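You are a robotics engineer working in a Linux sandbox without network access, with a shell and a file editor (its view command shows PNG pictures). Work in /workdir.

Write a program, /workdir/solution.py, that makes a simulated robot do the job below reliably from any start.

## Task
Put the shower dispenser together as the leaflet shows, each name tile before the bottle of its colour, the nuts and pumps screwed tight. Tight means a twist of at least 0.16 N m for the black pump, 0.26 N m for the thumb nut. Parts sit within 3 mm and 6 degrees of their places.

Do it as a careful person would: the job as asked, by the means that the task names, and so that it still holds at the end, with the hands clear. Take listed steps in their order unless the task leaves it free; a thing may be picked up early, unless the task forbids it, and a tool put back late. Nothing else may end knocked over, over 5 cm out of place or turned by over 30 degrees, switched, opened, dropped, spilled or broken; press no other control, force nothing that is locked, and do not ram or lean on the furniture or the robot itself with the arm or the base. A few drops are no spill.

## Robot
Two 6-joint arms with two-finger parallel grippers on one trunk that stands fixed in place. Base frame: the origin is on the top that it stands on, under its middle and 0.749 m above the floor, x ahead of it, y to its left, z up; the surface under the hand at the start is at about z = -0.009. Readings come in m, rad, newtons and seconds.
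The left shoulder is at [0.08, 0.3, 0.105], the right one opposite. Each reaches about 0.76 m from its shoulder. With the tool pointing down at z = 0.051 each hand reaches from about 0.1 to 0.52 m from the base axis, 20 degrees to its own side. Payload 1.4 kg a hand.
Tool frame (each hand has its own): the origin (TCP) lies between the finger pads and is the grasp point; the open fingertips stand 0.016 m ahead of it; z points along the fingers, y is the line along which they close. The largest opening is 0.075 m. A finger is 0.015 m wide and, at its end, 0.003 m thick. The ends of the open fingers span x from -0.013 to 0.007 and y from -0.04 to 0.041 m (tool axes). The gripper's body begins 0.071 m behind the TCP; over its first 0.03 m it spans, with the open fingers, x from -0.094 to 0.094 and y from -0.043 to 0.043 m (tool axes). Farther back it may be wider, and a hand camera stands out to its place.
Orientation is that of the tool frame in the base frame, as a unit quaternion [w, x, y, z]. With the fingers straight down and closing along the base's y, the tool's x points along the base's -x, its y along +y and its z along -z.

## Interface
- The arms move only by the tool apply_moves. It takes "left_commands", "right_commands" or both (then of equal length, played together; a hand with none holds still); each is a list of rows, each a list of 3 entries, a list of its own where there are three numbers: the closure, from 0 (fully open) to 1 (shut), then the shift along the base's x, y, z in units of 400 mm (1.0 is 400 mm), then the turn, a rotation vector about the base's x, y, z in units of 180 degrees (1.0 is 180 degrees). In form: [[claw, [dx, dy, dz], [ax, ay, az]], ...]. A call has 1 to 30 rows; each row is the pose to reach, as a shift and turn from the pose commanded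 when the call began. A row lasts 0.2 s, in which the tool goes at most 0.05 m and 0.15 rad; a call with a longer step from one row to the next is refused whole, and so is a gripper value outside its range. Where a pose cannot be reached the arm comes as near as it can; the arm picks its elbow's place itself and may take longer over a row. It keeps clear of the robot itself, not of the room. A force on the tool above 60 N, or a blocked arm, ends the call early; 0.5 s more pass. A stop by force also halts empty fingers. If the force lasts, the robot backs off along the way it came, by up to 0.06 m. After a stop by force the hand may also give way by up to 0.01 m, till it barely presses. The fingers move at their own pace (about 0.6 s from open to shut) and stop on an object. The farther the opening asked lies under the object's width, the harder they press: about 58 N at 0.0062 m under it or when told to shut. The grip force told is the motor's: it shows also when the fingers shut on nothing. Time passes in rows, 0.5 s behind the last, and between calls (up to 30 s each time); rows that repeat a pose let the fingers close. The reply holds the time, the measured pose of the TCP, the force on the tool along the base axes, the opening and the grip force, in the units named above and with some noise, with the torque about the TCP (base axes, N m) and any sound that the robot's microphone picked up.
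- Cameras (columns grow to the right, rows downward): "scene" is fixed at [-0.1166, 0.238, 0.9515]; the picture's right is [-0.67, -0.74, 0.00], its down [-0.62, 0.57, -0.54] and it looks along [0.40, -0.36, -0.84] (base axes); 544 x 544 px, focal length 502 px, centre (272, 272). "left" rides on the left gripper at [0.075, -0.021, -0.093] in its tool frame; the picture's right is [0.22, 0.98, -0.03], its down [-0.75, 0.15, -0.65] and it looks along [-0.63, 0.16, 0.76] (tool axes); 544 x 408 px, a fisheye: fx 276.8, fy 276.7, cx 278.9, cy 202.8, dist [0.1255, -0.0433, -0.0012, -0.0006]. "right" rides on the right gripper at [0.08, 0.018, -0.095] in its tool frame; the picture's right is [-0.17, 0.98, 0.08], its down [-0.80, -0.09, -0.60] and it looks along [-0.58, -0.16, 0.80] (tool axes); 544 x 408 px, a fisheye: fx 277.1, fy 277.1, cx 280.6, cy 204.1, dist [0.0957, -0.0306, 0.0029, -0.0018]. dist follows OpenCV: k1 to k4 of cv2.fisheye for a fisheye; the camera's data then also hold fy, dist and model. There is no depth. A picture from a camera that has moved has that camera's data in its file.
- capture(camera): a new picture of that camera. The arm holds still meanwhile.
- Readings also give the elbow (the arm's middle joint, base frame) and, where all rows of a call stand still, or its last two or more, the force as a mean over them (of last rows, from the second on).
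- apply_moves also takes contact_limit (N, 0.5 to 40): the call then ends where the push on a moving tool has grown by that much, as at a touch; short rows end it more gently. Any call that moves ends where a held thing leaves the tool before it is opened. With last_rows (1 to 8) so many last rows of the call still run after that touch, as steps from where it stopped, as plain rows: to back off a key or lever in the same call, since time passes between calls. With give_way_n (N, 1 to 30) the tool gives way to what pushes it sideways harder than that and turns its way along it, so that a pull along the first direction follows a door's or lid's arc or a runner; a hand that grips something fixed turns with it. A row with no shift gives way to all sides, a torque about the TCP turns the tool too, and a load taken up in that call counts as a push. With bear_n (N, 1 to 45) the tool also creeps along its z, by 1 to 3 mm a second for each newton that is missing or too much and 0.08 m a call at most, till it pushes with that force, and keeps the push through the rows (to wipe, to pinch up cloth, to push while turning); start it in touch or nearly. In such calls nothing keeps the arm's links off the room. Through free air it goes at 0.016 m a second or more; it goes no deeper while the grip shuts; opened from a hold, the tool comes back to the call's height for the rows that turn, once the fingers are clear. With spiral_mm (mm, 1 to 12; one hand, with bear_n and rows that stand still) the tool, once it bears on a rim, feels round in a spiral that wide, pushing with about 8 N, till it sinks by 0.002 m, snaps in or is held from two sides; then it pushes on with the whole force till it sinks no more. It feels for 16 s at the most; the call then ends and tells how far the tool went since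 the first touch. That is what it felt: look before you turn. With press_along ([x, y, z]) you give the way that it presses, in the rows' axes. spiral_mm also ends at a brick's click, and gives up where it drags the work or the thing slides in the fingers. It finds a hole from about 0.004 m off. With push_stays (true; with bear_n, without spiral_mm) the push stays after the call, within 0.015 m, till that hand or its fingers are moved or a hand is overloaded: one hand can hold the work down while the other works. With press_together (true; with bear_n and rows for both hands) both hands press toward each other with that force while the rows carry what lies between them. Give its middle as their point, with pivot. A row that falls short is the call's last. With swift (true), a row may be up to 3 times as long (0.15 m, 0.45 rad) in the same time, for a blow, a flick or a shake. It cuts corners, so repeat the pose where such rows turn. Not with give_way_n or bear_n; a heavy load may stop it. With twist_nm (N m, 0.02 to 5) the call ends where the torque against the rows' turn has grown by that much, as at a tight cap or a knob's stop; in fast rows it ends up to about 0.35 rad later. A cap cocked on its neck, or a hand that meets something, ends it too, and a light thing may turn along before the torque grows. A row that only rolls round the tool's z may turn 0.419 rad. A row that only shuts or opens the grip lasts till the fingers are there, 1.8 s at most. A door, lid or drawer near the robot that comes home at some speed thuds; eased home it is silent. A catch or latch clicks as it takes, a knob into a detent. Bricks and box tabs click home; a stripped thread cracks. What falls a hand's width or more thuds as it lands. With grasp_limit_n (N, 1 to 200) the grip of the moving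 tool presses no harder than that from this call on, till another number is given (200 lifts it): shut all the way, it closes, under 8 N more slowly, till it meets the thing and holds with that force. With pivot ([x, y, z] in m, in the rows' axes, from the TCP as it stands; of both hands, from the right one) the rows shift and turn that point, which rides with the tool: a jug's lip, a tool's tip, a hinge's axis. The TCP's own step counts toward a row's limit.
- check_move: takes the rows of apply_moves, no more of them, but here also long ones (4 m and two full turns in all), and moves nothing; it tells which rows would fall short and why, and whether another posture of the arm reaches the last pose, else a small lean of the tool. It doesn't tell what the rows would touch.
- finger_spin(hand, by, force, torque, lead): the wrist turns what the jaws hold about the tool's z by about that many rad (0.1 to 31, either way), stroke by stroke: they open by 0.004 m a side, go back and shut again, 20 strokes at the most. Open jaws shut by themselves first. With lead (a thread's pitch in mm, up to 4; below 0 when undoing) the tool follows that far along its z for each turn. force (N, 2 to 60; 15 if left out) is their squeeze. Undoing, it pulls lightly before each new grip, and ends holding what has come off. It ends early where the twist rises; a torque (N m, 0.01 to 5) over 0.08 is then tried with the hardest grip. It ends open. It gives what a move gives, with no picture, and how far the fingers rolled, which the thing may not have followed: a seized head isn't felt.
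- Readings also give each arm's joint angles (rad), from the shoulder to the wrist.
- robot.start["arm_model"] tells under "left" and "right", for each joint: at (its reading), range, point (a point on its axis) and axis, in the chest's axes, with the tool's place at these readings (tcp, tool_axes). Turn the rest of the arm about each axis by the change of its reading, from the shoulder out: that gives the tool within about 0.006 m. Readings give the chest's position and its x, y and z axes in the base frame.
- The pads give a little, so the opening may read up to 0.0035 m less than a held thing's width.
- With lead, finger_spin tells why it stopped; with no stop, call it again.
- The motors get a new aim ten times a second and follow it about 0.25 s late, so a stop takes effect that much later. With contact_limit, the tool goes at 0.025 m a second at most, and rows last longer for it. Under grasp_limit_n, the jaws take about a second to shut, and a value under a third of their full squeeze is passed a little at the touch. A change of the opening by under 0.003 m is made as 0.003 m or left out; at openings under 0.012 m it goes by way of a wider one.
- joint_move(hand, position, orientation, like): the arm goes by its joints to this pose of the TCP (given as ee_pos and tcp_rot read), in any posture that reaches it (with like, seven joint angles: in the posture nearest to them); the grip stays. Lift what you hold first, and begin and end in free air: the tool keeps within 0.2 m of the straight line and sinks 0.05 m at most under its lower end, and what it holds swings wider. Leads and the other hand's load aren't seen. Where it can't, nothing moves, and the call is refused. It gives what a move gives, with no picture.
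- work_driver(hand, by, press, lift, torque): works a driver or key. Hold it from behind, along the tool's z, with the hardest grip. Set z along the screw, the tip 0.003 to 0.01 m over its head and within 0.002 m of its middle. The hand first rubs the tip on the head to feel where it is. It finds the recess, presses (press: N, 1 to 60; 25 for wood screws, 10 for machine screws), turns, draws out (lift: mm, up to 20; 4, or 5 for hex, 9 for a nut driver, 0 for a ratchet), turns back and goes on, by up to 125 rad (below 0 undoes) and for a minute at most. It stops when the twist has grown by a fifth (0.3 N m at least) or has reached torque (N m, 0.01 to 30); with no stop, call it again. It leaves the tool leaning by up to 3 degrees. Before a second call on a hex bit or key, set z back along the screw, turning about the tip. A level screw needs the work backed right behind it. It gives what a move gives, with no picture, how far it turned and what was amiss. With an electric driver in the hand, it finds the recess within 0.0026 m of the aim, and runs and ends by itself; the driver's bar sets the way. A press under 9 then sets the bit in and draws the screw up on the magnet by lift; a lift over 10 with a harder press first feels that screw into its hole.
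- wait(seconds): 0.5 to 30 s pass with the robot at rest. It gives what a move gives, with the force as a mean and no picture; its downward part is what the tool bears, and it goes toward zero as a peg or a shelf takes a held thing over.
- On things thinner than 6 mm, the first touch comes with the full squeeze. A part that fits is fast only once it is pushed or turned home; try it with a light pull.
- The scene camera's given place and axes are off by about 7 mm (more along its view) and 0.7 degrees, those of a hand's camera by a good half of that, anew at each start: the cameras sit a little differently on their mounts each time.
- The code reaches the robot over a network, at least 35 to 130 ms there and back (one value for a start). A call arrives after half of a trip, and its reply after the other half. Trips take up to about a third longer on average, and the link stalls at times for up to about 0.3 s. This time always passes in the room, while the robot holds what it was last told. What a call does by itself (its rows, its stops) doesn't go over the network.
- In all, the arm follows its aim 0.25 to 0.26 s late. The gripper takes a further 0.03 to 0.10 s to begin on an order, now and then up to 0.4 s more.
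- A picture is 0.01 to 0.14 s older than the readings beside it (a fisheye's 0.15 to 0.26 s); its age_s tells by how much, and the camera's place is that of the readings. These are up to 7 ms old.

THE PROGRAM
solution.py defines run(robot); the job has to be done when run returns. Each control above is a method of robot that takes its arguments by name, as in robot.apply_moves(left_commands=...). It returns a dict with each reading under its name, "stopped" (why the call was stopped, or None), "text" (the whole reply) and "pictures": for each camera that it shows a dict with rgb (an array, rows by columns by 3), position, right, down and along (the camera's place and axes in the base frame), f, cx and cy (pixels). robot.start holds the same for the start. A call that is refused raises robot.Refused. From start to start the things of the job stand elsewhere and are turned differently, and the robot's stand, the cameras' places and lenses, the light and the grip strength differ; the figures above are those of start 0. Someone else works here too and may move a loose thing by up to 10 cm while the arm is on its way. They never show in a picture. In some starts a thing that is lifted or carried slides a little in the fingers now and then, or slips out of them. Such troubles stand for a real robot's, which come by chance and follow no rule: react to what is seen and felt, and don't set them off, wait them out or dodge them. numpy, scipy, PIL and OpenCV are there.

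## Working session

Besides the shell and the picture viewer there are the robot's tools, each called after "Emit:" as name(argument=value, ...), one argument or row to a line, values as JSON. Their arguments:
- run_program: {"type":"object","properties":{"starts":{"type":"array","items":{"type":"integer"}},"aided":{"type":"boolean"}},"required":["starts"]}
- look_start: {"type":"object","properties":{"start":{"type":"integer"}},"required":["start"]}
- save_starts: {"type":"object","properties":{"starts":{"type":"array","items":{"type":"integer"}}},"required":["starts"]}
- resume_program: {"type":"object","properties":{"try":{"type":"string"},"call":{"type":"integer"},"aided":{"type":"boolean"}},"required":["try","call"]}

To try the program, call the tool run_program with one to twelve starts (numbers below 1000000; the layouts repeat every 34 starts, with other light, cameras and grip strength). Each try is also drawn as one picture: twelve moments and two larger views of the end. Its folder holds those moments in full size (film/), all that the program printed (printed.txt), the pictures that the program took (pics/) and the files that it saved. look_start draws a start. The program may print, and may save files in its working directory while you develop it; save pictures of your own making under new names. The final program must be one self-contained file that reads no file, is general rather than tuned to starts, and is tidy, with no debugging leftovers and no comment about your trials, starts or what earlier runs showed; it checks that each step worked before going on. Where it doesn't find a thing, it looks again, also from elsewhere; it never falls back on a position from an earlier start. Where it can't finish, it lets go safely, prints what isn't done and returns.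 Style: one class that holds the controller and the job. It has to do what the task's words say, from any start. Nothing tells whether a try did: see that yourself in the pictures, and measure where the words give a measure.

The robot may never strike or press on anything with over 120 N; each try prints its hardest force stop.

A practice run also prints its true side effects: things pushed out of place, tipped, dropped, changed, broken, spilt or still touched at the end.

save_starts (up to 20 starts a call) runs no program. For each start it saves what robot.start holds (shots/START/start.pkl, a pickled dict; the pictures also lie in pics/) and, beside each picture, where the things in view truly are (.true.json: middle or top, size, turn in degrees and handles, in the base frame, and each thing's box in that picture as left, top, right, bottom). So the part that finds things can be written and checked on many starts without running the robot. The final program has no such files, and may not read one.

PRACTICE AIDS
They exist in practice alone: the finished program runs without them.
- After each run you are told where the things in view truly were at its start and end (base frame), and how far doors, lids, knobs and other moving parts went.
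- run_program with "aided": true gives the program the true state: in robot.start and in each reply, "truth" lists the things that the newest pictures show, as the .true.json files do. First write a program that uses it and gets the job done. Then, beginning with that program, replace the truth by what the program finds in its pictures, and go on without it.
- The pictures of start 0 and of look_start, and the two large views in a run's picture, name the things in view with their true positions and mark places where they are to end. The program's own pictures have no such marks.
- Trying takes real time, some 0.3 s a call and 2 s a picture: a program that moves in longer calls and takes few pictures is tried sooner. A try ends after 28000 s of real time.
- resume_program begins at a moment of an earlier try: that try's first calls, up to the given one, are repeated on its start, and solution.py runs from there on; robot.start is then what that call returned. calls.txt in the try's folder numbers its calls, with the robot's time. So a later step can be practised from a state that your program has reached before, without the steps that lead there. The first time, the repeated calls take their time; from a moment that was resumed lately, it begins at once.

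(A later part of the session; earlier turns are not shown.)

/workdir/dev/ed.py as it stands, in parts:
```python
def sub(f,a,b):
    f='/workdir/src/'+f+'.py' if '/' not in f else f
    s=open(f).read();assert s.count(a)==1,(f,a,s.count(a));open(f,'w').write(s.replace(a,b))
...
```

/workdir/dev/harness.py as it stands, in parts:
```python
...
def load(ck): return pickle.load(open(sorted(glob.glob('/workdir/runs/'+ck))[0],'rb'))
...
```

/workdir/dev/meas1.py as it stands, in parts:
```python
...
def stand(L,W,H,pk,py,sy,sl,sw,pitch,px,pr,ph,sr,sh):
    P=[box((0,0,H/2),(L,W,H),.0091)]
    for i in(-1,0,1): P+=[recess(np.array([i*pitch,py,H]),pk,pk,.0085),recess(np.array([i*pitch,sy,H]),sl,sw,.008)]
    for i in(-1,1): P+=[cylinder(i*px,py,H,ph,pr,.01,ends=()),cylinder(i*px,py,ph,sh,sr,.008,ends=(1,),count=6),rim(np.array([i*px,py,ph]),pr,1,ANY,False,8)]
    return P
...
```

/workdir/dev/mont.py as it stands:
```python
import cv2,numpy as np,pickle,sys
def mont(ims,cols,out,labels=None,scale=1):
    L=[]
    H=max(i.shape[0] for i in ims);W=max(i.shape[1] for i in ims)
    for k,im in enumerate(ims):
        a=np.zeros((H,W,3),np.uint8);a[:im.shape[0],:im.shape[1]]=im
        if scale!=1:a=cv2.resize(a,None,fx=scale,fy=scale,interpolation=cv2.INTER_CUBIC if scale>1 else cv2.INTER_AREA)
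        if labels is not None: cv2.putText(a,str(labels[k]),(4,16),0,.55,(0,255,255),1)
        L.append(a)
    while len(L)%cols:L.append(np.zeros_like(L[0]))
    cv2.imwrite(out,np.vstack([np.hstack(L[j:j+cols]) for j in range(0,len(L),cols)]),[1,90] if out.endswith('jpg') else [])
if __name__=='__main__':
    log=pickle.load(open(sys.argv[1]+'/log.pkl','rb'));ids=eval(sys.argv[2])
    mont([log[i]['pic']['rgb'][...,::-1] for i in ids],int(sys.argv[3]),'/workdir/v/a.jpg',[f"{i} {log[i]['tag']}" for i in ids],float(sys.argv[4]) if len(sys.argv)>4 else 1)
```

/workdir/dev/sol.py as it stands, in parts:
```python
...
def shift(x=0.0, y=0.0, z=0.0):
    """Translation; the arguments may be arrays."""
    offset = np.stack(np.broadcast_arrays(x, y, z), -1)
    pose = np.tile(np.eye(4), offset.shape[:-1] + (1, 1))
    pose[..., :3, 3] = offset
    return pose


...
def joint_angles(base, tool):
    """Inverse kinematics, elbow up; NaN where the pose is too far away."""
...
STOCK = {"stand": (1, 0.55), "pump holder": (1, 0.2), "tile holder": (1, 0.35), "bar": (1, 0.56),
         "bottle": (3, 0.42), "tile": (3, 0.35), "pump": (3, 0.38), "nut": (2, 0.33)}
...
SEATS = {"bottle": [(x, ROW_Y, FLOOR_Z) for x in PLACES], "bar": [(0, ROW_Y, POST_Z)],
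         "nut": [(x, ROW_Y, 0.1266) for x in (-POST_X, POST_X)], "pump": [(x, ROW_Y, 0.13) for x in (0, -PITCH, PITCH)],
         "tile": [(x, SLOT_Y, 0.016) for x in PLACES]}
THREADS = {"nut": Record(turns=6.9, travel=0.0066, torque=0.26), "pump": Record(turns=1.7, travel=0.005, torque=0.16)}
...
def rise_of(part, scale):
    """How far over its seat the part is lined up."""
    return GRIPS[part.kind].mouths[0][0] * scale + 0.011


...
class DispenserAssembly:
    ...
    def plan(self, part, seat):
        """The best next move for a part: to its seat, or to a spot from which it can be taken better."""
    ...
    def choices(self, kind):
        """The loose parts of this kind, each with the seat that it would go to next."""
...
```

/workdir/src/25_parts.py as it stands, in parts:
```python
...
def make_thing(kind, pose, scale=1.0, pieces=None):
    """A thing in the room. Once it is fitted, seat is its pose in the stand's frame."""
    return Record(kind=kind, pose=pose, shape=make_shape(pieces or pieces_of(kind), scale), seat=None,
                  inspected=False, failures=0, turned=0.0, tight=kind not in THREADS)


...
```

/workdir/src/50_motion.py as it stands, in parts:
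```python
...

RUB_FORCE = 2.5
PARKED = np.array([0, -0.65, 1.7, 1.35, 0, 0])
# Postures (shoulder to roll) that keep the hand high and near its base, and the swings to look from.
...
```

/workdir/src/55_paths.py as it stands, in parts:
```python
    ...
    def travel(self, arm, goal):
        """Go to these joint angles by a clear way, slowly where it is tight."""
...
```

```bash
cd /workdir && cat src/65*.py src/70*.py src/80*.py
```

```text
    # ------------------------------------------------------------ planning

    def access(self, arm, part, tools, widths, rise):
        """What it costs to take or leave the part with the tool in these poses; infinite where it can't be done."""
        back, things, cost = GRIPS[part.kind].back, self.besides(part), np.full(tools.shape[:-2], np.inf)
        for width in np.unique(widths):
            chosen = (widths == width) & (np.abs(tools[..., 2, 1]) < 0.7) & (tools[..., 2, 2] < 0)
            chosen[chosen] = self.room(arm, joint_angles(arm.base, tools[chosen])) > 0
            poses = tools[chosen]
            stages = [poses @ shift(z=-back * n / 2) for n in range(3)] + [shift(z=rise / n) @ poses for n in (1, 2)]
            q = joint_angles(arm.base, np.array(stages))
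            room = self.room(arm, q).min(0)
            value = np.where(room > 0.01, 0.05 / room + 8 * poses[:, 2, 1] ** 2, np.inf)
            for angles in q:
                left = np.isfinite(value)
                free = self.clearances(arm, angles[left], things, width + SPARE)
                tightest = np.maximum(free[:, :-1].min(1), 1e-4)
                value[left] += np.where(free.min(1) > 0.0005, 0.003 / tightest, np.inf)
            cost[chosen] = value
        return cost

    def plan_stroke(self, part):
        """The grip from which a seated part can be turned farthest, and how far that is."""
        grips, widths, liking = grips_of(part, self.scale)
        costs = np.array([self.access(arm, part, part.pose @ grips, widths, 0) for arm in self.arms])
        costs += self.whim(part, costs.shape)
        onward = np.array([np.roll(costs, n, -1) for n in range(costs.shape[-1] // 2 + 1)])
        angles = np.linspace(0, np.pi, len(onward))[1:]
        costs = np.maximum.accumulate(onward)[1:] + liking + 8 / angles[:, None, None, None]
        steps, arm, way, around = np.unravel_index(costs.argmin(), costs.shape)
        return Record(cost=costs.min(), part=part, arm=self.arms[arm], grip=grips[way, around], width=widths[way, 0],
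                      angle=angles[steps])

    def free_spots(self, part, lying):
        """Poses on the bare table in which the part, found in the pose lying, may be put down for a while."""
        x, y, yaw = self.random.uniform((0.1, -0.5, 0), (0.5, 0.5, 2 * np.pi), (600, 3)).T
        rests = rests_of(part.kind, self.scale)
        poses = shift(x, y * np.abs(2 * y)) @ turn("z", yaw) @ rests[-1 if part.kind in ("bar", "tile") else 0]
        if part.kind == "pump":
            poses = poses @ turn("z", -np.arctan2(lying[2, 1], lying[2, 0]))
        points = part.shape.edges[::7, :3]
        balls = carry(poses, np.c_[points, np.full(len(points), 0.02)])
        inside = np.abs(apply(invert(self.table.pose), poses[:, :3, 3])[:, :2]) < np.array(TABLE_SIZE) / 2 - 0.1
        return poses[np.all([clearance(balls, thing) > 0 for thing in self.besides(part)], 0) & inside.all(1)][:90]

    def plan(self, part, seat):
        """The best next move for a part: to its seat, or to a spot from which it can be taken better."""
        grips, widths, liking = grips_of(part, self.scale)
        take, fit = (np.array([self.access(arm, part, pose @ grips, widths, rise) for arm in self.arms])
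                     for pose, rise in ((part.pose, LIFT), (self.stand.pose @ seat, rise_of(part, self.scale))))
        leave = np.broadcast_to(fit.min(-1, keepdims=True), fit.shape)[None]
        take, places = take + liking + self.whim(part, take.shape), [None]
        if (take + leave).min() > 6 and np.isfinite(take).any():
            spots = self.free_spots(part, part.pose)
            places.extend(spots)
            useful = (liking < liking.min() + 0.3) | (take.min(0) < take.min() + 2) | (liking.size < 200)
            visit = np.full((len(spots), *take.shape), np.inf)
            for n, arm in enumerate(self.arms):
                visit[:, n, useful] = self.access(arm, part, spots[:, None] @ grips[useful], widths[useful], LIFT)
            for _ in range(2):
                onward = (visit + liking + leave.min(0)).min((1, 2, 3), keepdims=True)
                leave = np.r_[leave[:1], visit + onward + 2]
        costs = take + leave
        place, arm, way, around = np.unravel_index(costs.argmin(), costs.shape)
        return Record(cost=costs.min(), part=part, arm=self.arms[arm], grip=grips[way, around], width=widths[way, 0],
                      spot=places[place], seat=seat @ grips[way, fit[arm, way].argmin()] @ invert(grips[way, around]))

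    def whim(self, part, shape):
        """Random costs for each arm and way, so that what has failed is tried differently."""
        return min(2 * part.failures, 6) * self.random.random(shape[:2] + (1,))
    # ------------------------------------------------------------ handling

    def take(self, move):
        """Grip the part after a last look at it."""
        arm, part, back = move.arm, move.part, shift(z=-GRIPS[move.part.kind].back)
        self.move, part.inspected = move, False
        if np.isinf(move.cost):
            raise RuntimeError("the %s is out of reach" % part.kind)
        self.open_to(arm, move.width + SPARE)
        self.travel(arm, joint_angles(arm.base, part.pose @ move.grip @ back))
        views = [self.look(arm)]
        if part.seat is not None:
            self.set_stand(self.see_stand(views, part))
        elif self.refit(views, part, (0.008, 0.004, 0.002)) < 0.7 * STOCK[part.kind][1]:
            raise RuntimeError("the %s is not where it was" % part.kind)
        move.origin, goal = part.pose, part.pose @ move.grip
        self.settle(arm, goal @ back, 0.002)
        self.glide(arm, goal)
        self.settle(arm, goal)
        if length(gap(arm.tool, goal)[:3]) > 0.005:
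            self.glide(arm, goal @ back)
            raise RuntimeError("something keeps the fingers from the %s" % part.kind)
        slack = gap(invert(move.grip), invert(arm.tool) @ part.pose) * [1, 0, 1, 0, 1, 0]
        arm.part, arm.width, arm.grasp = part, move.width, invert(nudge(invert(move.grip), slack))
        self.open_to(arm, 0)
        self.check_grip(arm)

    def holds(self, arm):
        return -min(0.005, 0.8 * arm.width) < arm.opening - arm.width < 0.003

    def check_grip(self, arm):
        if not self.holds(arm):
            raise RuntimeError("the %s is not in the fingers as it should be" % arm.part.kind)

    def edge_away(self, arm, goal):
        """Glide toward the goal as far as the arm reaches and comes no nearer to anything than it should."""
        q = np.r_[[arm.q], joint_angles(arm.base, between(arm.tool, goal, 0.008))]
        free = self.clearances(arm, q, self.besides(arm.part))
        fine = (self.room(arm, q) > -0.06) & (free > np.minimum(free[0], 0) - 0.004).all(1)
        if fine[1]:
            self.follow(arm, q[1:][np.logical_and.accumulate(fine[1:])])

    def let_go(self, arm):
        part, arm.part = arm.part, None
        self.open_to(arm, max(arm.width, arm.opening) + SPARE)
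        self.edge_away(arm, arm.tool @ shift(z=-GRIPS[part.kind].back))

    def see_held(self, arm, views, tries):
        """Correct the held part's pose in the fingers; with more tries it is found even if it has slid."""
        self.check_grip(arm)
        part, axes, best = arm.part, arm.tool[:3, :3], Record(pose=arm.part.pose, share=-1)
        steps = np.kron(np.eye(2), axes)
        steps[:3, 3:] = np.cross(axes.T, part.pose[:3, 3] - arm.tool[:3, 3]).T
        spread = steps * [0.001, 0.0005, 0.001, 0.01, 0.02, 0.012]
        for n in range(tries):
            slide = spread @ (self.random.normal(0, 3.5, 6) * (self.random.random(6) < 0.4)) * (n > 0)
            fit = fit_outline(views, part.shape, nudge(best.pose, slide), spread, (0.004, 0.002, 0.001),
                              self.besides(part))
            if fit.share > best.share + 0.04:
                best = fit
        part.pose, arm.grasp = best.pose, invert(best.pose) @ arm.tool
        return best.share

    def put_down(self, arm, spot):
        self.travel(arm, joint_angles(arm.base, shift(z=LIFT) @ spot @ arm.grasp))
        if arm.part.kind != "pump":
            self.see_held(arm, [self.look(arm)], 12)
        self.glide(arm, shift(z=-0.002) @ spot @ arm.grasp, 0.005)
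        self.let_go(arm)

    def watch(self, arm):
        """Bring the other hand's camera to where it sees the held part and its seat from the side."""
        _, across, ahead, place = arm.tool[:3].T
        _, other, q = self.viewpoint(self.other(arm), place - 0.07 * Z, 0.23,
                                     lambda ways: -4 * np.abs(ways @ across) - ways @ ahead, [hand_of(arm)])
        if q is not None:
            self.open_to(other, 0.013)
            self.travel(other, q)

    def sight(self, arm, seat, tries=1):
        """Look at the held part and the stand together. A pump takes both cameras."""
        mark, views = None, [self.look(arm)]
        if arm.part.kind == "pump":
            mark = min(self.fitted("bottle"), key=lambda bottle: abs(bottle.seat[0, 3] - seat[0, 3]))
            views.append(self.look(self.other(arm)))
        self.set_stand(self.see_stand(views[:1], mark))
        for view in views[1:]:
            view.pose = self.stand.pose @ invert(self.see_stand([view], mark)) @ view.pose
        self.see_held(arm, views, tries)

    def height_over(self, arm, seat):
        return (invert(self.stand.pose @ seat) @ arm.part.pose)[2, 3]

    def hover(self, arm, seat, height, tolerance):
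        """Hold the part where a dip by this height brings it to the seat."""
        goal, tip = self.stand.pose @ seat @ arm.grasp, apply(invert(arm.grasp), arm.part.shape.low * Z)[0]
        q = joint_angles(arm.base, goal)
        if not self.room(arm, q) > -0.04:
            raise RuntimeError("the seat is out of reach with this grip")
        q[1] += height / jacobian(arm.base, q, goal[:3, 3])[2, 1]
        self.settle(arm, tool_pose(arm.base, q), tolerance, tip, GRIPS[arm.part.kind].lever)

    def rub(self, arm, radius):
        """Slide the held part once round a circle while pressing it down lightly."""
        angles = np.linspace(0, 2 * np.pi, 13) + self.random.uniform(0, 2 * np.pi)
        aims = joint_angles(arm.base, shift(radius * np.cos(angles), radius * np.sin(angles)) @ arm.tool)
        aims = np.array([*aims, arm.q, arm.q])
        lead = 0.8 * DEAD_BAND * np.tanh(np.diff([arm.q, *aims], axis=0) / 0.0007)
        self.send(arm, aims + lead - RUB_FORCE * jacobian(arm.base, arm.q, arm.part.pose[:3, 3])[2] / STIFFNESS)

    def sink(self, arm, seat, height, widest):
        """Rub the part in growing circles until it is under this height over its seat, and say whether it is."""
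        for radius in np.arange(0.003, widest + 1e-4, 0.00075):
            if self.height_over(arm, seat) > height:
                self.rub(arm, radius)
        return self.height_over(arm, seat) <= height

    def lower(self, arm, seat, height):
        """Lower the part bit by bit to this height over its seat, as long as it follows."""
        before = np.inf
        while height + 0.001 < self.height_over(arm, seat) < before - 0.002:
            before = self.height_over(arm, seat)
            self.glide(arm, self.stand.pose @ seat @ shift(z=max(before - 0.016, height)) @ arm.grasp, 0.005)

    def insert(self, arm, seat, doubt):
        """Aim the part by sight and work it down into its seat; says whether it got there."""
        if arm.part.kind == "pump":
            self.watch(arm)
        self.sight(arm, seat, 20)
        for n, (mouth, play, widest) in enumerate(GRIPS[arm.part.kind].mouths):
            mouth *= self.scale
            aim = seat @ shift(*self.random.normal(size=2) * doubt * play, mouth)
            if n:
                self.park(self.other(arm))
                self.lower(arm, seat, mouth + 0.005)
                if self.height_over(arm, seat) > mouth + 0.015:
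                    return False
            else:
                self.hover(arm, aim, 0.006, 0.001)
                self.sight(arm, seat)
            if self.height_over(arm, seat) > mouth:
                self.hover(arm, aim, 0.004, play / 2 + 0.001 * n)
                self.dip(arm, self.height_over(arm, seat) - mouth + 0.008)
            if not self.sink(arm, seat, max(mouth - 0.004, mouth / 2), widest):
                return False
        self.lower(arm, seat, -0.003)
        return self.sink(arm, seat, 0.0045, 0.005)

    def withdraw(self, arm, seat):
        """Raise the held part out of its seat."""
        depth = rise_of(arm.part, self.scale) - self.height_over(arm, seat)
        if depth > 0 and length(gap(self.stand.pose @ seat, arm.part.pose)[:2]) < 0.03:
            self.edge_away(arm, shift(z=depth + 0.002) @ arm.tool)

    def fit(self, arm, seat):
        """Carry the held part to its seat, put it in and see that it is there."""
        part = arm.part
        self.travel(arm, joint_angles(arm.base, shift(z=rise_of(part, self.scale)) @ self.stand.pose @ seat @ arm.grasp))
        for doubt in (0, 0.3, 0.6, 0.8):
            if self.insert(arm, seat, doubt):
                self.let_go(arm)
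                part.seat = seat
                return self.confirm(part)
            self.withdraw(arm, seat)
        raise RuntimeError("the %s does not go in" % part.kind)

    def confirm(self, part):
        """Check that the part sits in its seat; if it doesn't, it counts as loose again."""
        views = []
        for _ in range(2):
            views += self.look_at(apply(part.pose, part.shape.high * Z)[0], 0.13 + part.shape.radius, 2, part)
            self.set_stand(self.see_stand(views))
            fit = fit_outline(views, part.shape, part.pose, flat(0.002, 0.03, 0.003, 0.02), (0.008, 0.004, 0.002),
                              self.besides(part))
            miss = gap(part.pose, fit.pose)
            if fit.share > 0.7 * STOCK[part.kind][1] and length(miss[:3]) < 0.004 and length(miss[3:5]) < 6 * DEG:
                return
        part.pose, part.seat = fit.pose, None
        raise RuntimeError("the %s does not sit in its place" % part.kind)

    def stroke(self, move):
        """Grip the seated part, turn it clockwise and let go; says whether the twist that it needs was reached."""
        arm, part, thread = move.arm, move.part, THREADS[move.part.kind]
        self.take(move)
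        start, axis = arm.tool, shift(*part.pose[:3, 3])
        angles = np.linspace(0, move.angle, int(move.angle / 0.11) + 2)
        aims = joint_angles(arm.base, axis @ turn("z", -angles) @ invert(axis) @ start)
        aims = aims[np.logical_and.accumulate(self.room(arm, aims) > -0.03)]
        if len(aims) < 2:
            raise RuntimeError("the wrist can't turn the %s from here" % part.kind)
        lead = 0.8 * DEAD_BAND * np.tanh(np.diff(aims, axis=0) / 0.0033)
        resisted = self.send(arm, aims[1:] + lead, twist_nm=TWIST_MARGIN * thread.torque)
        turned = (0.5 - yaw_of(arm.tool @ invert(start))) % (2 * np.pi) - 0.5
        shares = np.minimum([part.turned, part.turned + turned], 2 * np.pi * thread.turns) / (2 * np.pi * thread.turns)
        part.seat = part.seat @ self.scaled(0, 0, thread.travel * (shares[0] - shares[1]))
        part.seat = part.seat @ turn("z", -turned * (part.kind == "pump"))
        part.turned += turned
        self.let_go(arm)
        self.set_stand(self.stand.pose)
        return resisted

    def screw(self, part):
        """Turn the seated part until it has run down its thread and has twice resisted with the twist asked for."""
        run_down, resisted = 2 * np.pi * THREADS[part.kind].turns, 0
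        move = self.plan_stroke(part)
        for _ in range(60):
            resisted = (resisted + 1) * self.stroke(move)
            if resisted > 1 or part.turned > run_down + 4 * np.pi * (part.failures + 1):
                break
            if part.kind == "pump":
                move = self.plan_stroke(part)
        self.confirm(part)
        part.tight = resisted > 1 and (part.turned > 0.75 * run_down or part.failures > 2)
        if not part.tight:
            raise RuntimeError("the %s does not come tight as it should" % part.kind)
    # ------------------------------------------------------------ the steps

    def choices(self, kind):
        """The loose parts of this kind, each with the seat that it would go to next."""
        seats = [self.scaled(*place) for place in SEATS[kind]]
        if kind in ("bottle", "tile"):
            by_colour = sorted(self.all_of(kind), key=lambda part: part.redness)
            return [(part, seats[place]) for part, place in zip(by_colour, self.order) if part.seat is None]
        empty = [seat for seat in seats if all(abs(part.seat[0, 3] - seat[0, 3]) > 0.01 for part in self.fitted(kind))]
        return [(part, seat) for part in self.loose(kind) for seat in empty[:1 if len(empty) > 2 else 2]]

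    def left_to_do(self, kind):
        return len(SEATS[kind]) - sum(part.tight for part in self.fitted(kind))

    def advance(self, kind):
        """Do the next thing for the parts of this kind."""
        for part in self.fitted(kind):
            if not part.tight:
                return self.screw(part)
        self.locate(kind)
        for arm in self.arms:
            self.park(arm)
        move = min((self.plan(part, seat) for part, seat in self.choices(kind)), key=lambda move: move.cost)
        self.take(move)
        self.glide(move.arm, shift(z=LIFT) @ move.arm.tool)
        if move.spot is None:
            return self.fit(move.arm, move.seat)
        return self.put_down(move.arm, move.spot)

    def free_hands(self):
        """Put down what a hand still carries, or let go of what it grips."""
        for arm in self.arms:
            part = arm.part
            if not part:
                continue
            lifted = length(gap(self.move.origin, part.pose)[:3]) > 0.008
            if part.seat is None and lifted and self.holds(arm):
                self.withdraw(arm, self.move.seat)
                spots = np.r_[[self.move.origin], self.free_spots(part, self.move.origin)]
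                costs = self.access(arm, part, spots @ arm.grasp, arm.width, LIFT) + self.random.random(len(spots))
                self.put_down(arm, spots[np.argmin(np.r_[99, costs[1:]])])
            else:
                self.let_go(arm)
                if part.seat is None and lifted:
                    self.things = self.besides(part)

    def complete(self, kind):
        """Fit all parts of this kind, taking up the work anew after each mishap."""
        mishaps, upset = 0, False
        for _ in range(40):
            if not self.left_to_do(kind):
                return
            try:
                if upset:
                    self.free_hands()
                    self.relocate_stand()
                upset, self.move = False, None
                self.advance(kind)
            except (RuntimeError, self.robot.Refused) as mishap:
                print("Mishap:", mishap)
                mishaps, upset = mishaps + (1 if self.move else 4), True
                if self.move:
                    self.move.part.failures += 1
                if mishaps > 11:
                    break
        raise RuntimeError("giving up on the %ss" % kind)

    def run(self):
        """Do the job, leave the hands clear and say what isn't done."""
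        steps = [self.take_stock] + [functools.partial(self.complete, kind) for kind in SEATS]
        for stage in (steps, [self.free_hands], *([functools.partial(self.park, arm)] for arm in self.arms)):
            try:
                for step in stage:
                    step()
            except (RuntimeError, self.robot.Refused) as reason:
                print("Stopped:", reason)
        undone = ["%d x %s" % (self.left_to_do(kind), kind) for kind in SEATS if self.left_to_do(kind)]
        print("Not done: " + ", ".join(undone) if undone else "The dispenser is assembled.")


def run(robot):
    DispenserAssembly(robot).run()
```

```bash
cd /workdir && cat dev/harness.py build.py lg.sh dev/ed.py m.py z.py; cat solution.py; cat dev/t_det.py
```

```text
from core import *
import traceback
class Rec:
    """robot proxy: counts calls, logs them to log.txt, keeps truth"""
    def __init__(s,r,n=0): s.r=r;s.start=r.start;s.Refused=r.Refused;s.n=n;s.T={};s.f=open('log.txt','a',buffering=1);s.note(r.start);s.clock=0
    def note(s,o):
        for t in o.get('truth') or []:
            for k in list(s.T):
                if k[0]==t['name'] and (t['name'] not in('black pump','thumb nut') or length(np.array(k[1])-t['centre'])<.02):
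                    if length(np.array(k[1])-t['centre'])>.004 and any(w in k[0] for w in('holder','rest','leaflet','stand')): s.log('   MOVED',k[0],k[1],t['centre'],'call',s.n)
                    del s.T[k]
        for t in o.get('truth') or []: s.T[t['name'],tuple(t['centre'])]=t
        if 'truth' in o: s.now=o['truth']
    def log(s,*a): print(*a,file=s.f)
    def __getattr__(s,k):
        def f(**kw):
            if os.path.exists('/workdir/STOP'): raise SystemExit
            s.n+=1;o=getattr(s.r,k)(**kw);s.note(o);s.clock=o.get('clock',s.clock)
            x=[l for l in o.get('text','').split('\n') if l and not l.startswith(('left_','right_','clock','chest','left joints','right joints'))]
            x=[l for l in x if k!='capture' and not (l.startswith('Ran ') and len(l)<22) and 'joints allow' not in l and 'torque grew' not in l]
            if x: s.log('   #%d'%s.n,k,' | '.join(x)[:400])
            F=max(length(np.array(o.get(a+'_contact_force',[0.]))) for a in('left','right'))
            if F>14: s.log('   FORCE %.0f call %d'%(F,s.n))
            return o
        return f
def fmt(g): return '[%s | %s]'%(' '.join('%.1f'%x for x in g[:3]*1e3),' '.join('%.1f'%x for x in g[3:]/DEG))
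class Job(DispenserAssembly):
    quick=False
    def log(s,*a): s.robot.log('%d t%.0f'%(s.robot.n,s.robot.clock),*a)
    def save(s,tag,extra=None):
        r=s.robot;s.robot=None;s.reply={k:v for k,v in s.reply.items() if k!='pictures'};s.extra=extra
        pickle.dump((s,r.n,r.T),open('ck_%04d_%s.pkl'%(r.n,tag),'wb'));s.robot=r;s.extra=None
    def shot(s,view,things,tag):
        im=gam(cv2.resize(np.ascontiguousarray(view.rgb[...,::-1]),None,fx=1.5,fy=1.5,interpolation=cv2.INTER_CUBIC))
        for th in things:
            t=outline(view,th.shape,th.pose,s.besides(th))
            for p,a in zip(t.pixels,agreement(t)): cv2.circle(im,tuple(np.round((1.5*p+.25)*4).astype(int)),4,(0,int(255*a),int(255*(1-a))),-1,cv2.LINE_AA,2)
        cv2.imwrite('o_%04d_%s.jpg'%(s.robot.n,tag),im)
    def off(s,th):
        T=[t for t in getattr(s.robot,'now',[]) if KEY[th.kind] in t['name']]
        if not T: return ''
        t=min(T,key=lambda t:length(centre_of(th)[:2]-t['centre'][:2]));return 'true off %.0f tilt %.0f/%.0f'%(1e3*length(centre_of(th)[:2]-t['centre'][:2]),t['tilt'],np.arccos(min(th.pose[2,2],1))/DEG)
    def refit(s,views,thing,*a,**k):
        p=thing.pose;r=super().refit(views,thing,*a,**k)
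        if 0<len(views)<4:
            s.log('refit%d'%len(views),thing.kind,'%.2f'%r,fmt(gap(p,thing.pose)),s.off(thing))
            for i,v in enumerate(views):
                if len(views)==1 or r<.5: s.shot(v,[thing],'refit%d'%i)
        return r
    def see_held(s,arm,views,*a):
        p=arm.part.pose;r=super().see_held(arm,views,*a);T=invert(arm.tool);s.log('held %.2f'%r,fmt(gap(T@p,T@arm.part.pose)))
        for v,tag in zip(views,('held','side')): s.shot(v,[t for t in s.things if t is s.stand or t.seat is not None or t is arm.part],tag)
        return r
    def fit_stand(s,views,*a):
        r=super().fit_stand(views,*a);s.log('stand%d %.2f n%d'%(len(views),r.share,r.count),fmt(gap(s.stand.pose,r.pose)),'z %.1f'%(r.pose[2,3]*1e3))
        if r.share<.3 and r.count>60: p=s.stand.pose;s.set_stand(r.pose);s.shot(views[0],[t for t in s.things if t is s.stand or t.seat is not None],'stand');s.set_stand(p)
        return r
    def settle(s,arm,goal,tolerance=.001,point=0*Z,*a):
        n=s.robot.n;P=shift(*point);g=gap(goal@P,arm.tool@P);super().settle(arm,goal,tolerance,point,*a);s.log('settle',s.robot.n-n,fmt(g),'->',fmt(gap(goal@P,arm.tool@P)))
    def over(s,arm,seat,tag,fresh=True):
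        if fresh and s.robot.T: s.look(arm)
        s.log(tag,fmt(gap(seat,invert(s.stand.pose)@arm.part.pose)),s.truth(KEY[arm.part.kind],seat))
    def sight(s,arm,seat,*a):
        super().sight(arm,seat,*a);s.over(arm,seat,'OVER',False)
    def sink(s,arm,seat,*a):
        s.over(arm,seat,'touch');n=s.robot.n;r=super().sink(arm,seat,*a)
        if s.robot.n>n: s.over(arm,seat,'rubbed %d %s'%(s.robot.n-n,r))
        return r
    def insert(s,arm,*a):
        r=super().insert(arm,*a)
        if not r: s.log('RETRY',arm.part.kind)
        return r
    def take(s,m,*a):
        s.log('take' if hasattr(m,'angle') else 'TAKE',m.part.kind,m.arm.name,'cost %.1f lean %.0f w%.0f'%(m.cost,np.arctan2(m.grip[2,0],-m.grip[2,2])/DEG,m.width*1e3),m.part.pose[:3,3],'angle %.0f'%(m.angle/DEG) if hasattr(m,'angle') else 'spot %s'%m.spot[:2,3] if m.spot is not None else '')
        if not hasattr(m,'angle'): s.save('take',m)
        super().take(m,*a);s.log('width %.1f of %.1f'%(m.arm.opening*1e3,m.width*1e3))
    def stroke(s,m):
        r=super().stroke(m);s.log('stroke',m.part.kind,'%.2f'%(m.part.turned/2/np.pi),'RESISTED'*r,s.truth(KEY[m.part.kind],m.part.seat));return r
    def screw(s,part):
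        if s.quick and part.kind=='nut':
            m=s.plan_stroke(part);s.stroke(m);s.stroke(m);part.tight=True;return
        super().screw(part);s.log('TIGHT',part.kind,'%.2f'%(part.turned/2/np.pi))
    def confirm(s,part):
        seat=part.seat
        try: super().confirm(part)
        finally: s.log('SEATED' if part.seat is not None else 'UNSEATED',s.truth(KEY[part.kind],seat),'want foot %.0f'%(1e3*(seat[2,3]+part.shape.low[2])))
    def advance(s,kind):
        try: super().advance(kind)
        except Exception as e: s.log('MISHAP',kind,e,'@',' '.join(f.name for f in traceback.extract_tb(e.__traceback__) if f.filename.endswith('sol.py')));s.save('mishap');raise
    def free_hands(s):
        try: super().free_hands()
        except Exception as e: s.log('MISHAP free',e);s.save('mishap');raise
    def search(s,views,kind,*a):
        n=s.missing(kind);super().search(views,kind,*a)
        if n and (s.missing(kind) or s.stocked): s.log('SEARCH',kind,len(views),'missing',n,'->',s.missing(kind))
        if n and s.stocked: s.save('search',views)
    stocked=False
    def take_stock(s):
        super().take_stock();s.stocked=True;s.save('stock');s.log('STOCK s=%.3f cpu %.0f'%(s.scale,time.process_time()),s.order,report(s,list(s.robot.T.values())) if s.robot.T else '')
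    def run(s):
        try: super().run()
        finally: s.log('END cpu %.0f'%time.process_time(),{k:s.left_to_do(k) for k in SEATS if s.left_to_do(k)});s.save('end')
    def truth(s,name,seat):
        """true pose in the true stand's frame (mm), relative to the seat"""
        T=list(s.robot.T.values());st=[t for t in T if 'stand' in t['name']];N=[t for t in getattr(s.robot,'now',[]) if name in t['name']]
        if not st or not N: return ''
        st=st[0];S=invert(shift(*st['centre'][:2],st['foot_top_z'][0])@turn('z',st['yaw']*DEG)@shift(*seat[:2,3]));P=lambda t:apply(S,np.array([t['centre']]))[0,:2]
        t=min(N,key=lambda t:length(P(t)));return '%s (%.0f %.0f) foot %.0f yaw %.0f tilt %.0f'%(t['name'].replace('name ',''),*P(t)*1e3,1e3*(t['foot_top_z'][0]-st['foot_top_z'][0]),t['yaw']-st['yaw'],t['tilt'])
def load(ck): return pickle.load(open(sorted(glob.glob('/workdir/runs/'+ck))[0],'rb'))
def begin(robot,ck=None):
    if ck is None: return Job(Rec(robot))
    j,n,T=load(ck);j.robot=Rec(robot,n);j.robot.T=T
    return j
"""python build.py -> dev/sol.py (the final program); `python build.py final` also copies it to solution.py"""
import glob,sys,re
parts=[open(f).read().strip('\n') for f in sorted(glob.glob('/workdir/src/*.py'))]
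s=''
for p in parts: s+=('' if not s else '\n\n' if p.startswith('    ') else '\n\n\n')+p
s+='\n';compile(s,'sol','exec')
open('/workdir/dev/sol.py','w').write(s)
if 'final' in sys.argv: open('/workdir/solution.py','w').write(s)
print(s.count('\n'),'lines; long:',[i+1 for i,l in enumerate(s.split('\n')) if len(l)>120])
grep -v ' held \| stand 0\|joints allow' /workdir/runs/$1*/log.txt | sed 's/|| stand.*//' | cut -c1-${2:-170}
def sub(f,a,b):
    f='/workdir/src/'+f+'.py' if '/' not in f else f
    s=open(f).read();assert s.count(a)==1,(f,a,s.count(a));open(f,'w').write(s.replace(a,b))
def meth(f,name,new):
    """replace a method or function by new text"""
    import re
    f='/workdir/src/'+f+'.py' if '/' not in f else f
    s=open(f).read();m=re.search(r'^( *)def %s\('%name,s,re.M);assert m,name
    e=re.search(r'^ {0,%d}\S'%len(m.group(1)),s[m.end():].split('\n',1)[1],re.M)
    end=len(s) if not e else s.index('\n',m.end())+1+e.start()
    old=s[m.start():end];tail=old[len(old.rstrip('\n')):]
    open(f,'w').write(s[:m.start()]+(new.strip('\n')+tail if new else '')+s[end:])
import sys,glob,cv2
sys.path.insert(0,'/workdir/dev');from mont import mont
F=[f for a in sys.argv[3:] for f in sorted(glob.glob('/workdir/runs/'+a))]
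mont([cv2.imread(f) for f in F],int(sys.argv[1]),'/workdir/v/a.jpg',[f.split('start')[1][:-4] for f in F],float(sys.argv[2]))
"""z.py cols zoom x0 y0 x1 y1 'RUN/glob'... -> v/a.jpg (crops)"""
import sys,glob,cv2
sys.path.insert(0,'/workdir/dev');from mont import mont
k=float(sys.argv[2]);x0,y0,x1,y1=map(int,sys.argv[3:7])
F=[f for a in sys.argv[7:] for f in sorted(glob.glob('/workdir/runs/'+a))]
mont([cv2.resize(cv2.imread(f)[y0:y1,x0:x1],None,fx=k,fy=k,interpolation=cv2.INTER_CUBIC) for f in F],int(sys.argv[1]),'/workdir/v/a.jpg',[f.split('start')[1][:-4] for f in F],1)
import sys
sys.path.insert(0,'/workdir/dev')
from harness import *
def run(robot):
    j=begin(robot);j.quick=True;j.run()
from core import *
for n in sys.argv[1:]:
    V,T=pickle.load(open(f'../data/{n}.pkl','rb'));t0=time.time()
    j=DispenserAssembly.__new__(DispenserAssembly);j.arms=[V[0].arm,V[-1].arm];j.find_stand(V);j.scale=j.stand.shape.radius/make_thing('stand',None).shape.radius
    t1=time.time();f=fit_leaflet(V,j.table,j.things);L=make_thing('leaflet',f.pose,f.factor);c=colour_order(best_views(V,L,j.things),L,j.things);j.things.append(L);t2=time.time()
    for k in STOCK: j.search(V,k,1+(k=='pump holder'))
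    print(n,'%.1f %.1f %.1f'%(t1-t0,t2-t1,time.time()-t2),'%.2f'%f.share,[x[0] for x in c],report(j,T,V))
    print('   red',[np.sort([redness_at(best_views(V,th,j.besides(th)),apply(th.pose,th.shape.centre+np.array([(-0.4, 0, 0.2), (0, 0, 0.25), (0.4, 0, 0.2)])*th.shape.high),j.besides(th)) for th in j.all_of(k)]).round(2).tolist() for k in('bottle','tile')])
```

```bash
cd /workdir/dev && python - <<'E'
from ed import *
sub('50_motion','RUB_FORCE = 2.5\n','# The push with which a part is rubbed into its seat, and how much more twist is given than is asked for.\nRUB_FORCE, TWIST_MARGIN = 2.5, 1.25\n')
sub('70_handling','''        part = arm.part
        self.travel(arm, joint_angles(arm.base, shift(z=rise_of(part, self.scale)) @ self.stand.pose @ seat @ arm.grasp))
''','''        part, rise = arm.part, shift(z=rise_of(arm.part, self.scale))
        self.travel(arm, joint_angles(arm.base, rise @ self.stand.pose @ seat @ arm.grasp))
''')
E
cd .. && python build.py && cd dev && cat core.py && ls ../data && time python t_det.py 34 35 36
```

```text
1717 lines; long: []
import os
os.environ.setdefault('OPENBLAS_NUM_THREADS','1')
import glob,pickle,sys,time,json
sys.path.insert(0,'/workdir/dev')
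from sol import *
import sol
from mont import mont
cv2.setNumThreads(1)
np.set_printoptions(precision=3,suppress=True,linewidth=170)
def gam(im,g=.7): return (255*(im/255.)**g).astype(np.uint8)
def overlay(view,items,size=400,pad=12,blockers=(),box_=None):
    tr=[outline(view,s,p,blockers) for s,p in items]
    P=np.vstack([t.pixels for t in tr]+[np.zeros((0,2))])
    if box_ is not None: lo,hi=np.array(box_[0],float),np.array(box_[1],float)
    elif len(P)<2: lo,hi=np.zeros(2),np.array([544.,408])
    else: lo,hi=P.min(0)-pad,P.max(0)+pad
    k=size/max(hi-lo);c=(lo+hi)/2
    M=np.array([[k,0,size/2-k*c[0]],[0,k,size/2-k*c[1]]])
    im=gam(cv2.warpAffine(np.ascontiguousarray(view.rgb[...,::-1]),M,(size,size),flags=cv2.INTER_CUBIC))
    for t in tr:
        for p,a in zip(t.pixels,agreement(t)): cv2.circle(im,tuple(np.round((k*p+M[:,2])*4).astype(int)),5,(0,int(255*a),int(255*(1-a))),-1,cv2.LINE_AA,2)
    return im
KEY={'stand':'stand','pump holder':'pump holder','tile holder':'tile holder','bar':'locking','bottle':'bottle','tile':'name tile','pump':'black pump','nut':'nut'}
def report(j,T,V=None):
    o=[]
    for k in STOCK:
        TT=[t for t in T if KEY[k] in t['name']];s=k+':'
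        for th in j.all_of(k):
            if not TT: s+=' ?';continue
            t=min(TT,key=lambda t:length(centre_of(th)[:2]-t['centre'][:2]));s+=' %.0f'%(1e3*length(centre_of(th)[:2]-t['centre'][:2]))
            if V: s+='(%.2f)'%j.refit(V,th)
            if k in('bottle','tile') and not j.missing(k) and ('teal','cream','orange')[sum(x.redness<th.redness for x in j.all_of(k))] not in t['name']: s+='COLOUR!'
        o.append(s+' MISSING'*j.missing(k))
    return ' '.join(o)
34.pkl
35.pkl
36.pkl
37.pkl
38.pkl
39.pkl
40.pkl
42.pkl
43.pkl
45.pklTraceback (most recent call last):
  File "/workdir/dev/t_det.py", line 7, in <module>
    print(n,'%.1f %.1f %.1f'%(t1-t0,t2-t1,time.time()-t2),'%.2f'%f.share,[x[0] for x in c],report(j,T,V))
                                                                          ~^^^
IndexError: invalid index to scalar variable.

real	0m22.230s
user	0m21.240s
sys	0m0.883s
```

```bash
cd /workdir && cat src/35*.py; df -h /workdir | tail -1; du -sh runs shots data
```

```text
# ---------------------------------------------------------------- calibration

CELL = 0.002
MAP_X, MAP_Y = np.arange(-0.2, 0.8, CELL), np.arange(-0.92, 0.92, CELL)


def map_pixels(view, height):
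    """Where each cell of the table map, raised to the given height, lies in the picture."""
    x, y = np.meshgrid(MAP_X[::4] + 1.5 * CELL, MAP_Y[::4] + 1.5 * CELL, indexing="ij")
    points = np.stack([x, y, np.full_like(x, height)], -1)
    ray = view.pose[:3, 3] - points
    layers = np.dstack([project(view, points), length(ray) / ray[..., 2]]).astype(np.float32)
    layers = cv2.resize(layers, (len(MAP_Y), len(MAP_X)))
    pixels = np.ascontiguousarray(layers[..., :2])
    return pixels, sample(view.free, pixels, cv2.INTER_NEAREST) * (layers[..., 2] < 2.2)


def table_pattern(view):
    """The faint pattern of the table as seen from above, and where a whole patch of it shows."""
    pixels, seen = map_pixels(view, 0)
    grey = sample(np.log(cv2.cvtColor(view.rgb, cv2.COLOR_RGB2GRAY).astype(np.float32) + 8), pixels)
    detail = cv2.GaussianBlur(grey, (0, 0), 0.7) - cv2.GaussianBlur(grey, (0, 0), 3)
    usable = cv2.erode(seen * (np.abs(detail) < 0.11), np.ones((27, 27), np.uint8))
    return np.clip(128 + 1000 * detail, 0, 255).astype(np.uint8), usable[::12, ::12].copy()


def patch_offset(patch, window):
    """How far from the window's middle the patch fits, or None if that isn't clear."""
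    scores = cv2.matchTemplate(window, patch, cv2.TM_CCOEFF_NORMED)
    _, best, _, (column, row) = cv2.minMaxLoc(scores)
    near = scores[row - 1:row + 2, column - 1:column + 2]
    if best < 0.7 or near.shape != (3, 3):
        return None
    mixed = (near[0, 2] + near[2, 0] - near[0, 0] - near[2, 2]) / 4
    sharpness = np.array([[3 * best - near[:, 1].sum(), mixed], [mixed, 3 * best - near[1].sum()]])
    if np.linalg.eigvalsh(sharpness)[0] < 0.04:
        return None
    fine = np.linalg.solve(sharpness, [near[2, 1] - near[0, 1], near[1, 2] - near[1, 0]]) / 2
    return fine + [row, column] - len(scores) // 2


def match_table(views, reach):
    """Rows of two view numbers and the rays by which both see one spot of the table."""
    patterns, usable = zip(*(table_pattern(view) for view in views))
    usable = np.array(usable)
    eyes = np.array([view.pose[:3, 3] for view in views])
    matches = []
    for i, j in np.argwhere(usable[:, 4:-4, 4:-4].sum(0) > 1) + 4:
        spot = np.array([MAP_X[12 * i], MAP_Y[12 * j], 0])
        first, *others = sorted(np.flatnonzero(usable[:, i, j]), key=lambda n: length(eyes[n] - spot))
        patch, window = (np.s_[12 * i - r:12 * i + r + 1, 12 * j - r:12 * j + r + 1] for r in (12, 12 + reach))
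        for other in others:
            offset = patch_offset(patterns[first][patch], patterns[other][window])
            if offset is not None:
                matches.append(np.r_[first, other, unit(spot - eyes[first]) @ views[first].pose[:3, :3],
                                     unit(spot + np.r_[CELL * offset, 0] - eyes[other]) @ views[other].pose[:3, :3]])
    return np.array(matches).reshape(-1, 8)


def match_equations(poses, matches, tolerance):
    """Normal equations of the matches for a shift and turn of each camera."""
    first, second = matches[:, :2].T.astype(int)
    ray, seen = (np.einsum("nij,nj->ni", poses[n, :3, :3], r)
                 for n, r in ((first, matches[:, 2:5]), (second, matches[:, 5:])))
    ray /= ray[:, 2:]
    lever = -ray * poses[first, 2, 3:]
    baseline = poses[first, :3, 3] - poses[second, :3, 3]
    aside = unit(np.cross(seen, baseline))
    axes = np.stack([aside, np.cross(seen, aside)], 1)
    expected = unit(baseline + lever)[:, None]
    miss = dot(axes, expected)
    by_spot = (axes - miss[..., None] * expected) / length(baseline + lever)[:, None, None]
    by_eye = by_spot - dot(by_spot, ray[:, None])[..., None] * Z
    rows = np.concatenate([by_eye, np.cross(lever[:, None], by_eye), -by_spot, np.cross(axes, seen[:, None]),
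                           miss[..., None]], -1)
    rows *= (1 / tolerance / (2 + np.cumsum(miss ** 2, 1) / tolerance ** 2))[..., None]
    size = 6 * len(poses) + 1
    index = np.c_[6 * first[:, None] + np.arange(6), 6 * second[:, None] + np.arange(6), np.full(len(first), size - 1)]
    normal = np.bincount((index[:, :, None] * size + index[:, None]).ravel(),
                         (rows.swapaxes(1, 2) @ rows).ravel(), size ** 2).reshape(size, size)
    return normal[:-1, :-1], normal[:-1, -1]


def set_trim(arm, trim):
    arm.trim = trim
    arm.base = nudge(arm.stated_base, trim[BASE_TRIMS])
    arm.camera = nudge(arm.stated_camera, trim[CAMERA_TRIMS])


def read_joints(reply, name, side):
    swing, shoulder, _, elbow, pitch, yaw, roll = reply[name + "_joint angles"]
    return np.array([-side * swing, shoulder, elbow, pitch, side * (np.pi / 2 - yaw), -side * roll])


def make_arm(start, name, side):
    base = shift(0.06, 0.3 * side, 0.105)
    reading = read_joints(start, name, side)
    arm = Record(name=name, side=side, stated_base=base, reading=reading, command=reading, heading=0.0, closure=0.0,
                 stated_camera=invert(tool_pose(base, reading)) @ make_view(start["pictures"][name]).pose,
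                 part=None, grasp=None, width=0.0)
    set_trim(arm, TRIM_MEAN)
    return arm


def calibrate(arms, views, reaches):
    """Set the arms' trims and the views' poses so that all views agree on the table's pattern."""
    count = 6 * len(views)
    mean = np.r_[np.zeros(count), TRIM_MEAN, TRIM_MEAN]
    spread = np.r_[np.full(count, 0.07 * DEG), TRIM_SPREAD, TRIM_SPREAD]
    trims = dict(zip((arm.name for arm in arms), np.arange(count, len(mean)).reshape(2, -1)))
    state = np.r_[mean[:count], arms[0].trim, arms[1].trim]
    for reach in reaches:
        matches = match_table(views, reach)
        for tolerance in np.geomspace(0.002 * reach, 0.001 + 0.0001 * reach, 6 + reach // 5):
            effect = np.zeros((count, len(state)))
            for arm in arms:
                set_trim(arm, state[trims[arm.name]])
            for n, view in enumerate(views):
                arm, own = view.arm, np.s_[6 * n:6 * n + 6]
                q = view.reading + view.terms @ arm.trim[JOINT_TRIMS] + state[own]
                tool = tool_pose(arm.base, q)
                view.pose = tool @ arm.camera
                by_base = np.eye(6)
                by_base[:3, 3:] = np.cross(view.pose[:3, 3] - arm.base[:3, 3], np.eye(3))
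                effect[own, own] = jacobian(arm.base, q, view.pose[:3, 3])
                effect[own, trims[arm.name]] = np.c_[effect[own, own] @ view.terms,
                                                     np.kron(np.eye(2), tool[:3, :3]), by_base]
            normal, slope = match_equations(np.array([view.pose for view in views]), matches, tolerance)
            state = state - np.linalg.solve(effect.T @ normal @ effect + np.diag(spread ** -2),
                                            effect.T @ slope + (state - mean) / spread ** 2)
        for view in views:
            view.free = free_mask(view)
    return len(matches)
/dev/vda        252G  3.0G   79G   4% /
1.2G	runs
123M	shots
323M	data
```

```bash
cd /workdir/dev && sed -i 's/\[x\[0\] for x in c\]/c/' t_det.py && (python t_det.py 34 35 36 & python t_det.py 37 38 39; wait)
```

```text
34 3.4 3.7 15.4 0.90 [2 1 0] stand: 2(0.80) pump holder: 3(0.64) tile holder: 3(0.66) bar: 3(0.68) bottle: 3(0.80) 2(0.75) 2(0.61) tile: 2(0.67) 2(0.66) 2(0.59) pump: 3(0.77) 4(0.65) 3(0.62) nut: 3(0.60) 3(0.51)
   red [[-0.84, 0.13, 0.67], [-0.41, 0.11, 0.61]]
35 3.3 3.8 14.1 0.94 [2 1 0] stand: 7(0.82) pump holder: 7(0.49) tile holder: 6(0.73) bar: 7(0.73) bottle: 7(0.83) 7(0.80) 8(0.57) tile: 8(0.73) 7(0.64) 6(0.64) pump: 7(0.72) 6(0.67) 7(0.65) nut: 7(0.72) 7(0.69)
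   red [[-0.64, 0.16, 0.62], [-0.36, 0.15, 0.53]]
36 3.0 3.4 15.1 0.76 [2 1 0] stand: 4(0.81) pump holder: 4(0.36) tile holder: 3(0.62) bar: 4(0.74) bottle: 2(0.83) 2(0.83) 5(0.69) tile: 3(0.71) 3(0.69) 2(0.64) pump: 4(0.63) 4(0.63) 4(0.54) nut: 4(0.73) 3(0.71)
   red [[-0.83, -0.01, 0.48], [-0.4, -0.0, 0.36]]
37 3.3 3.6 14.9 0.92 [2 1 0] stand: 5(0.81) pump holder: 6(0.43) tile holder: 2(0.69) bar: 5(0.73) bottle: 6(0.81) 3(0.80) 4(0.57) tile: 4(0.71) 3(0.69) 3(0.56) pump: 6(0.68) 7(0.66) 6(0.64) nut: 4(0.73) 6(0.63)
   red [[-0.89, 0.08, 0.66], [-0.29, 0.09, 0.52]]
38 3.6 3.6 13.9 0.82 [2 1 0] stand: 6(0.84) pump holder: 5(0.49) tile holder: 6(0.68) bar: 5(0.74) bottle: 8(0.83) 6(0.73) 6(0.62) tile: 6(0.68) 7(0.64) 8(0.49) pump: 3(0.59) 7(0.59) 4(0.54) nut: 4(0.65) 6(0.64)
   red [[-0.74, 0.07, 0.61], [-0.44, 0.06, 0.45]]
39 3.3 3.6 16.7 0.89 [2 1 0] stand: 5(0.84) pump holder: 4(0.49) tile holder: 5(0.69) bar: 4(0.80) bottle: 5(0.85) 6(0.85) 4(0.70) tile: 5(0.72) 5(0.64) 6(0.57) pump: 3(0.66) 4(0.66) 3(0.65) nut: 3(0.79) 5(0.76)
   red [[-0.87, 0.1, 0.63], [-0.43, 0.06, 0.51]]
```

```bash
cd /workdir/dev && ls ../runs/011_start1/*.pkl ../runs/028*/*.pkl; cat > t_q.py <<'E'
from harness import *
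j,n,T=load('011_start1/ck_199*')
class R: n=0;clock=0;T={}
R.log=staticmethod(print)
j.robot=R
j.move=None
print(j.order if hasattr(j,'order') else None)
j.order=np.array([2,1,0])
for t in j.things:
    if t.kind in STOCK and t.kind!='stand': t.shape=make_thing(t.kind,None,j.scale).shape
    t.__dict__.update(inspected=False,failures=0,turned=0.,tight=t.kind not in THREADS,seat=None)
    if not hasattr(t,'redness'): t.redness=np.random.rand()
for a in j.arms: a.width=0
for k in SEATS:
    for p,s in j.choices(k):
        t=time.time();m=j.plan(p,s);print(k,'%.1f'%m.cost,m.arm.name,m.spot is not None,'%.1fs'%(time.time()-t))
E
python t_q.py
```

```text
../runs/011_start1/ck_118_stock.pkl
../runs/011_start1/ck_140_lined.pkl
../runs/011_start1/ck_170_lined.pkl
../runs/011_start1/ck_194_lined.pkl
../runs/011_start1/ck_199_bottles.pkl
[2 1 0]
bottle 1.4 right False 0.1s
bottle 1.5 left False 0.1s
bottle 1.4 left False 0.1s
bar inf left False 0.0s
nut 4.5 right True 4.4s
nut 1.4 right False 0.2s
nut 6.7 right True 2.9s
nut 6.5 right True 2.9s
pump 5.6 right True 0.9s
pump 14.0 right True 1.0s
pump 8.4 right True 0.7s
tile 2.4 left False 0.1s
tile 3.4 left False 0.1s
tile 2.3 left False 0.1sls: cannot access '../runs/028*/*.pkl': No such file or directory
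```

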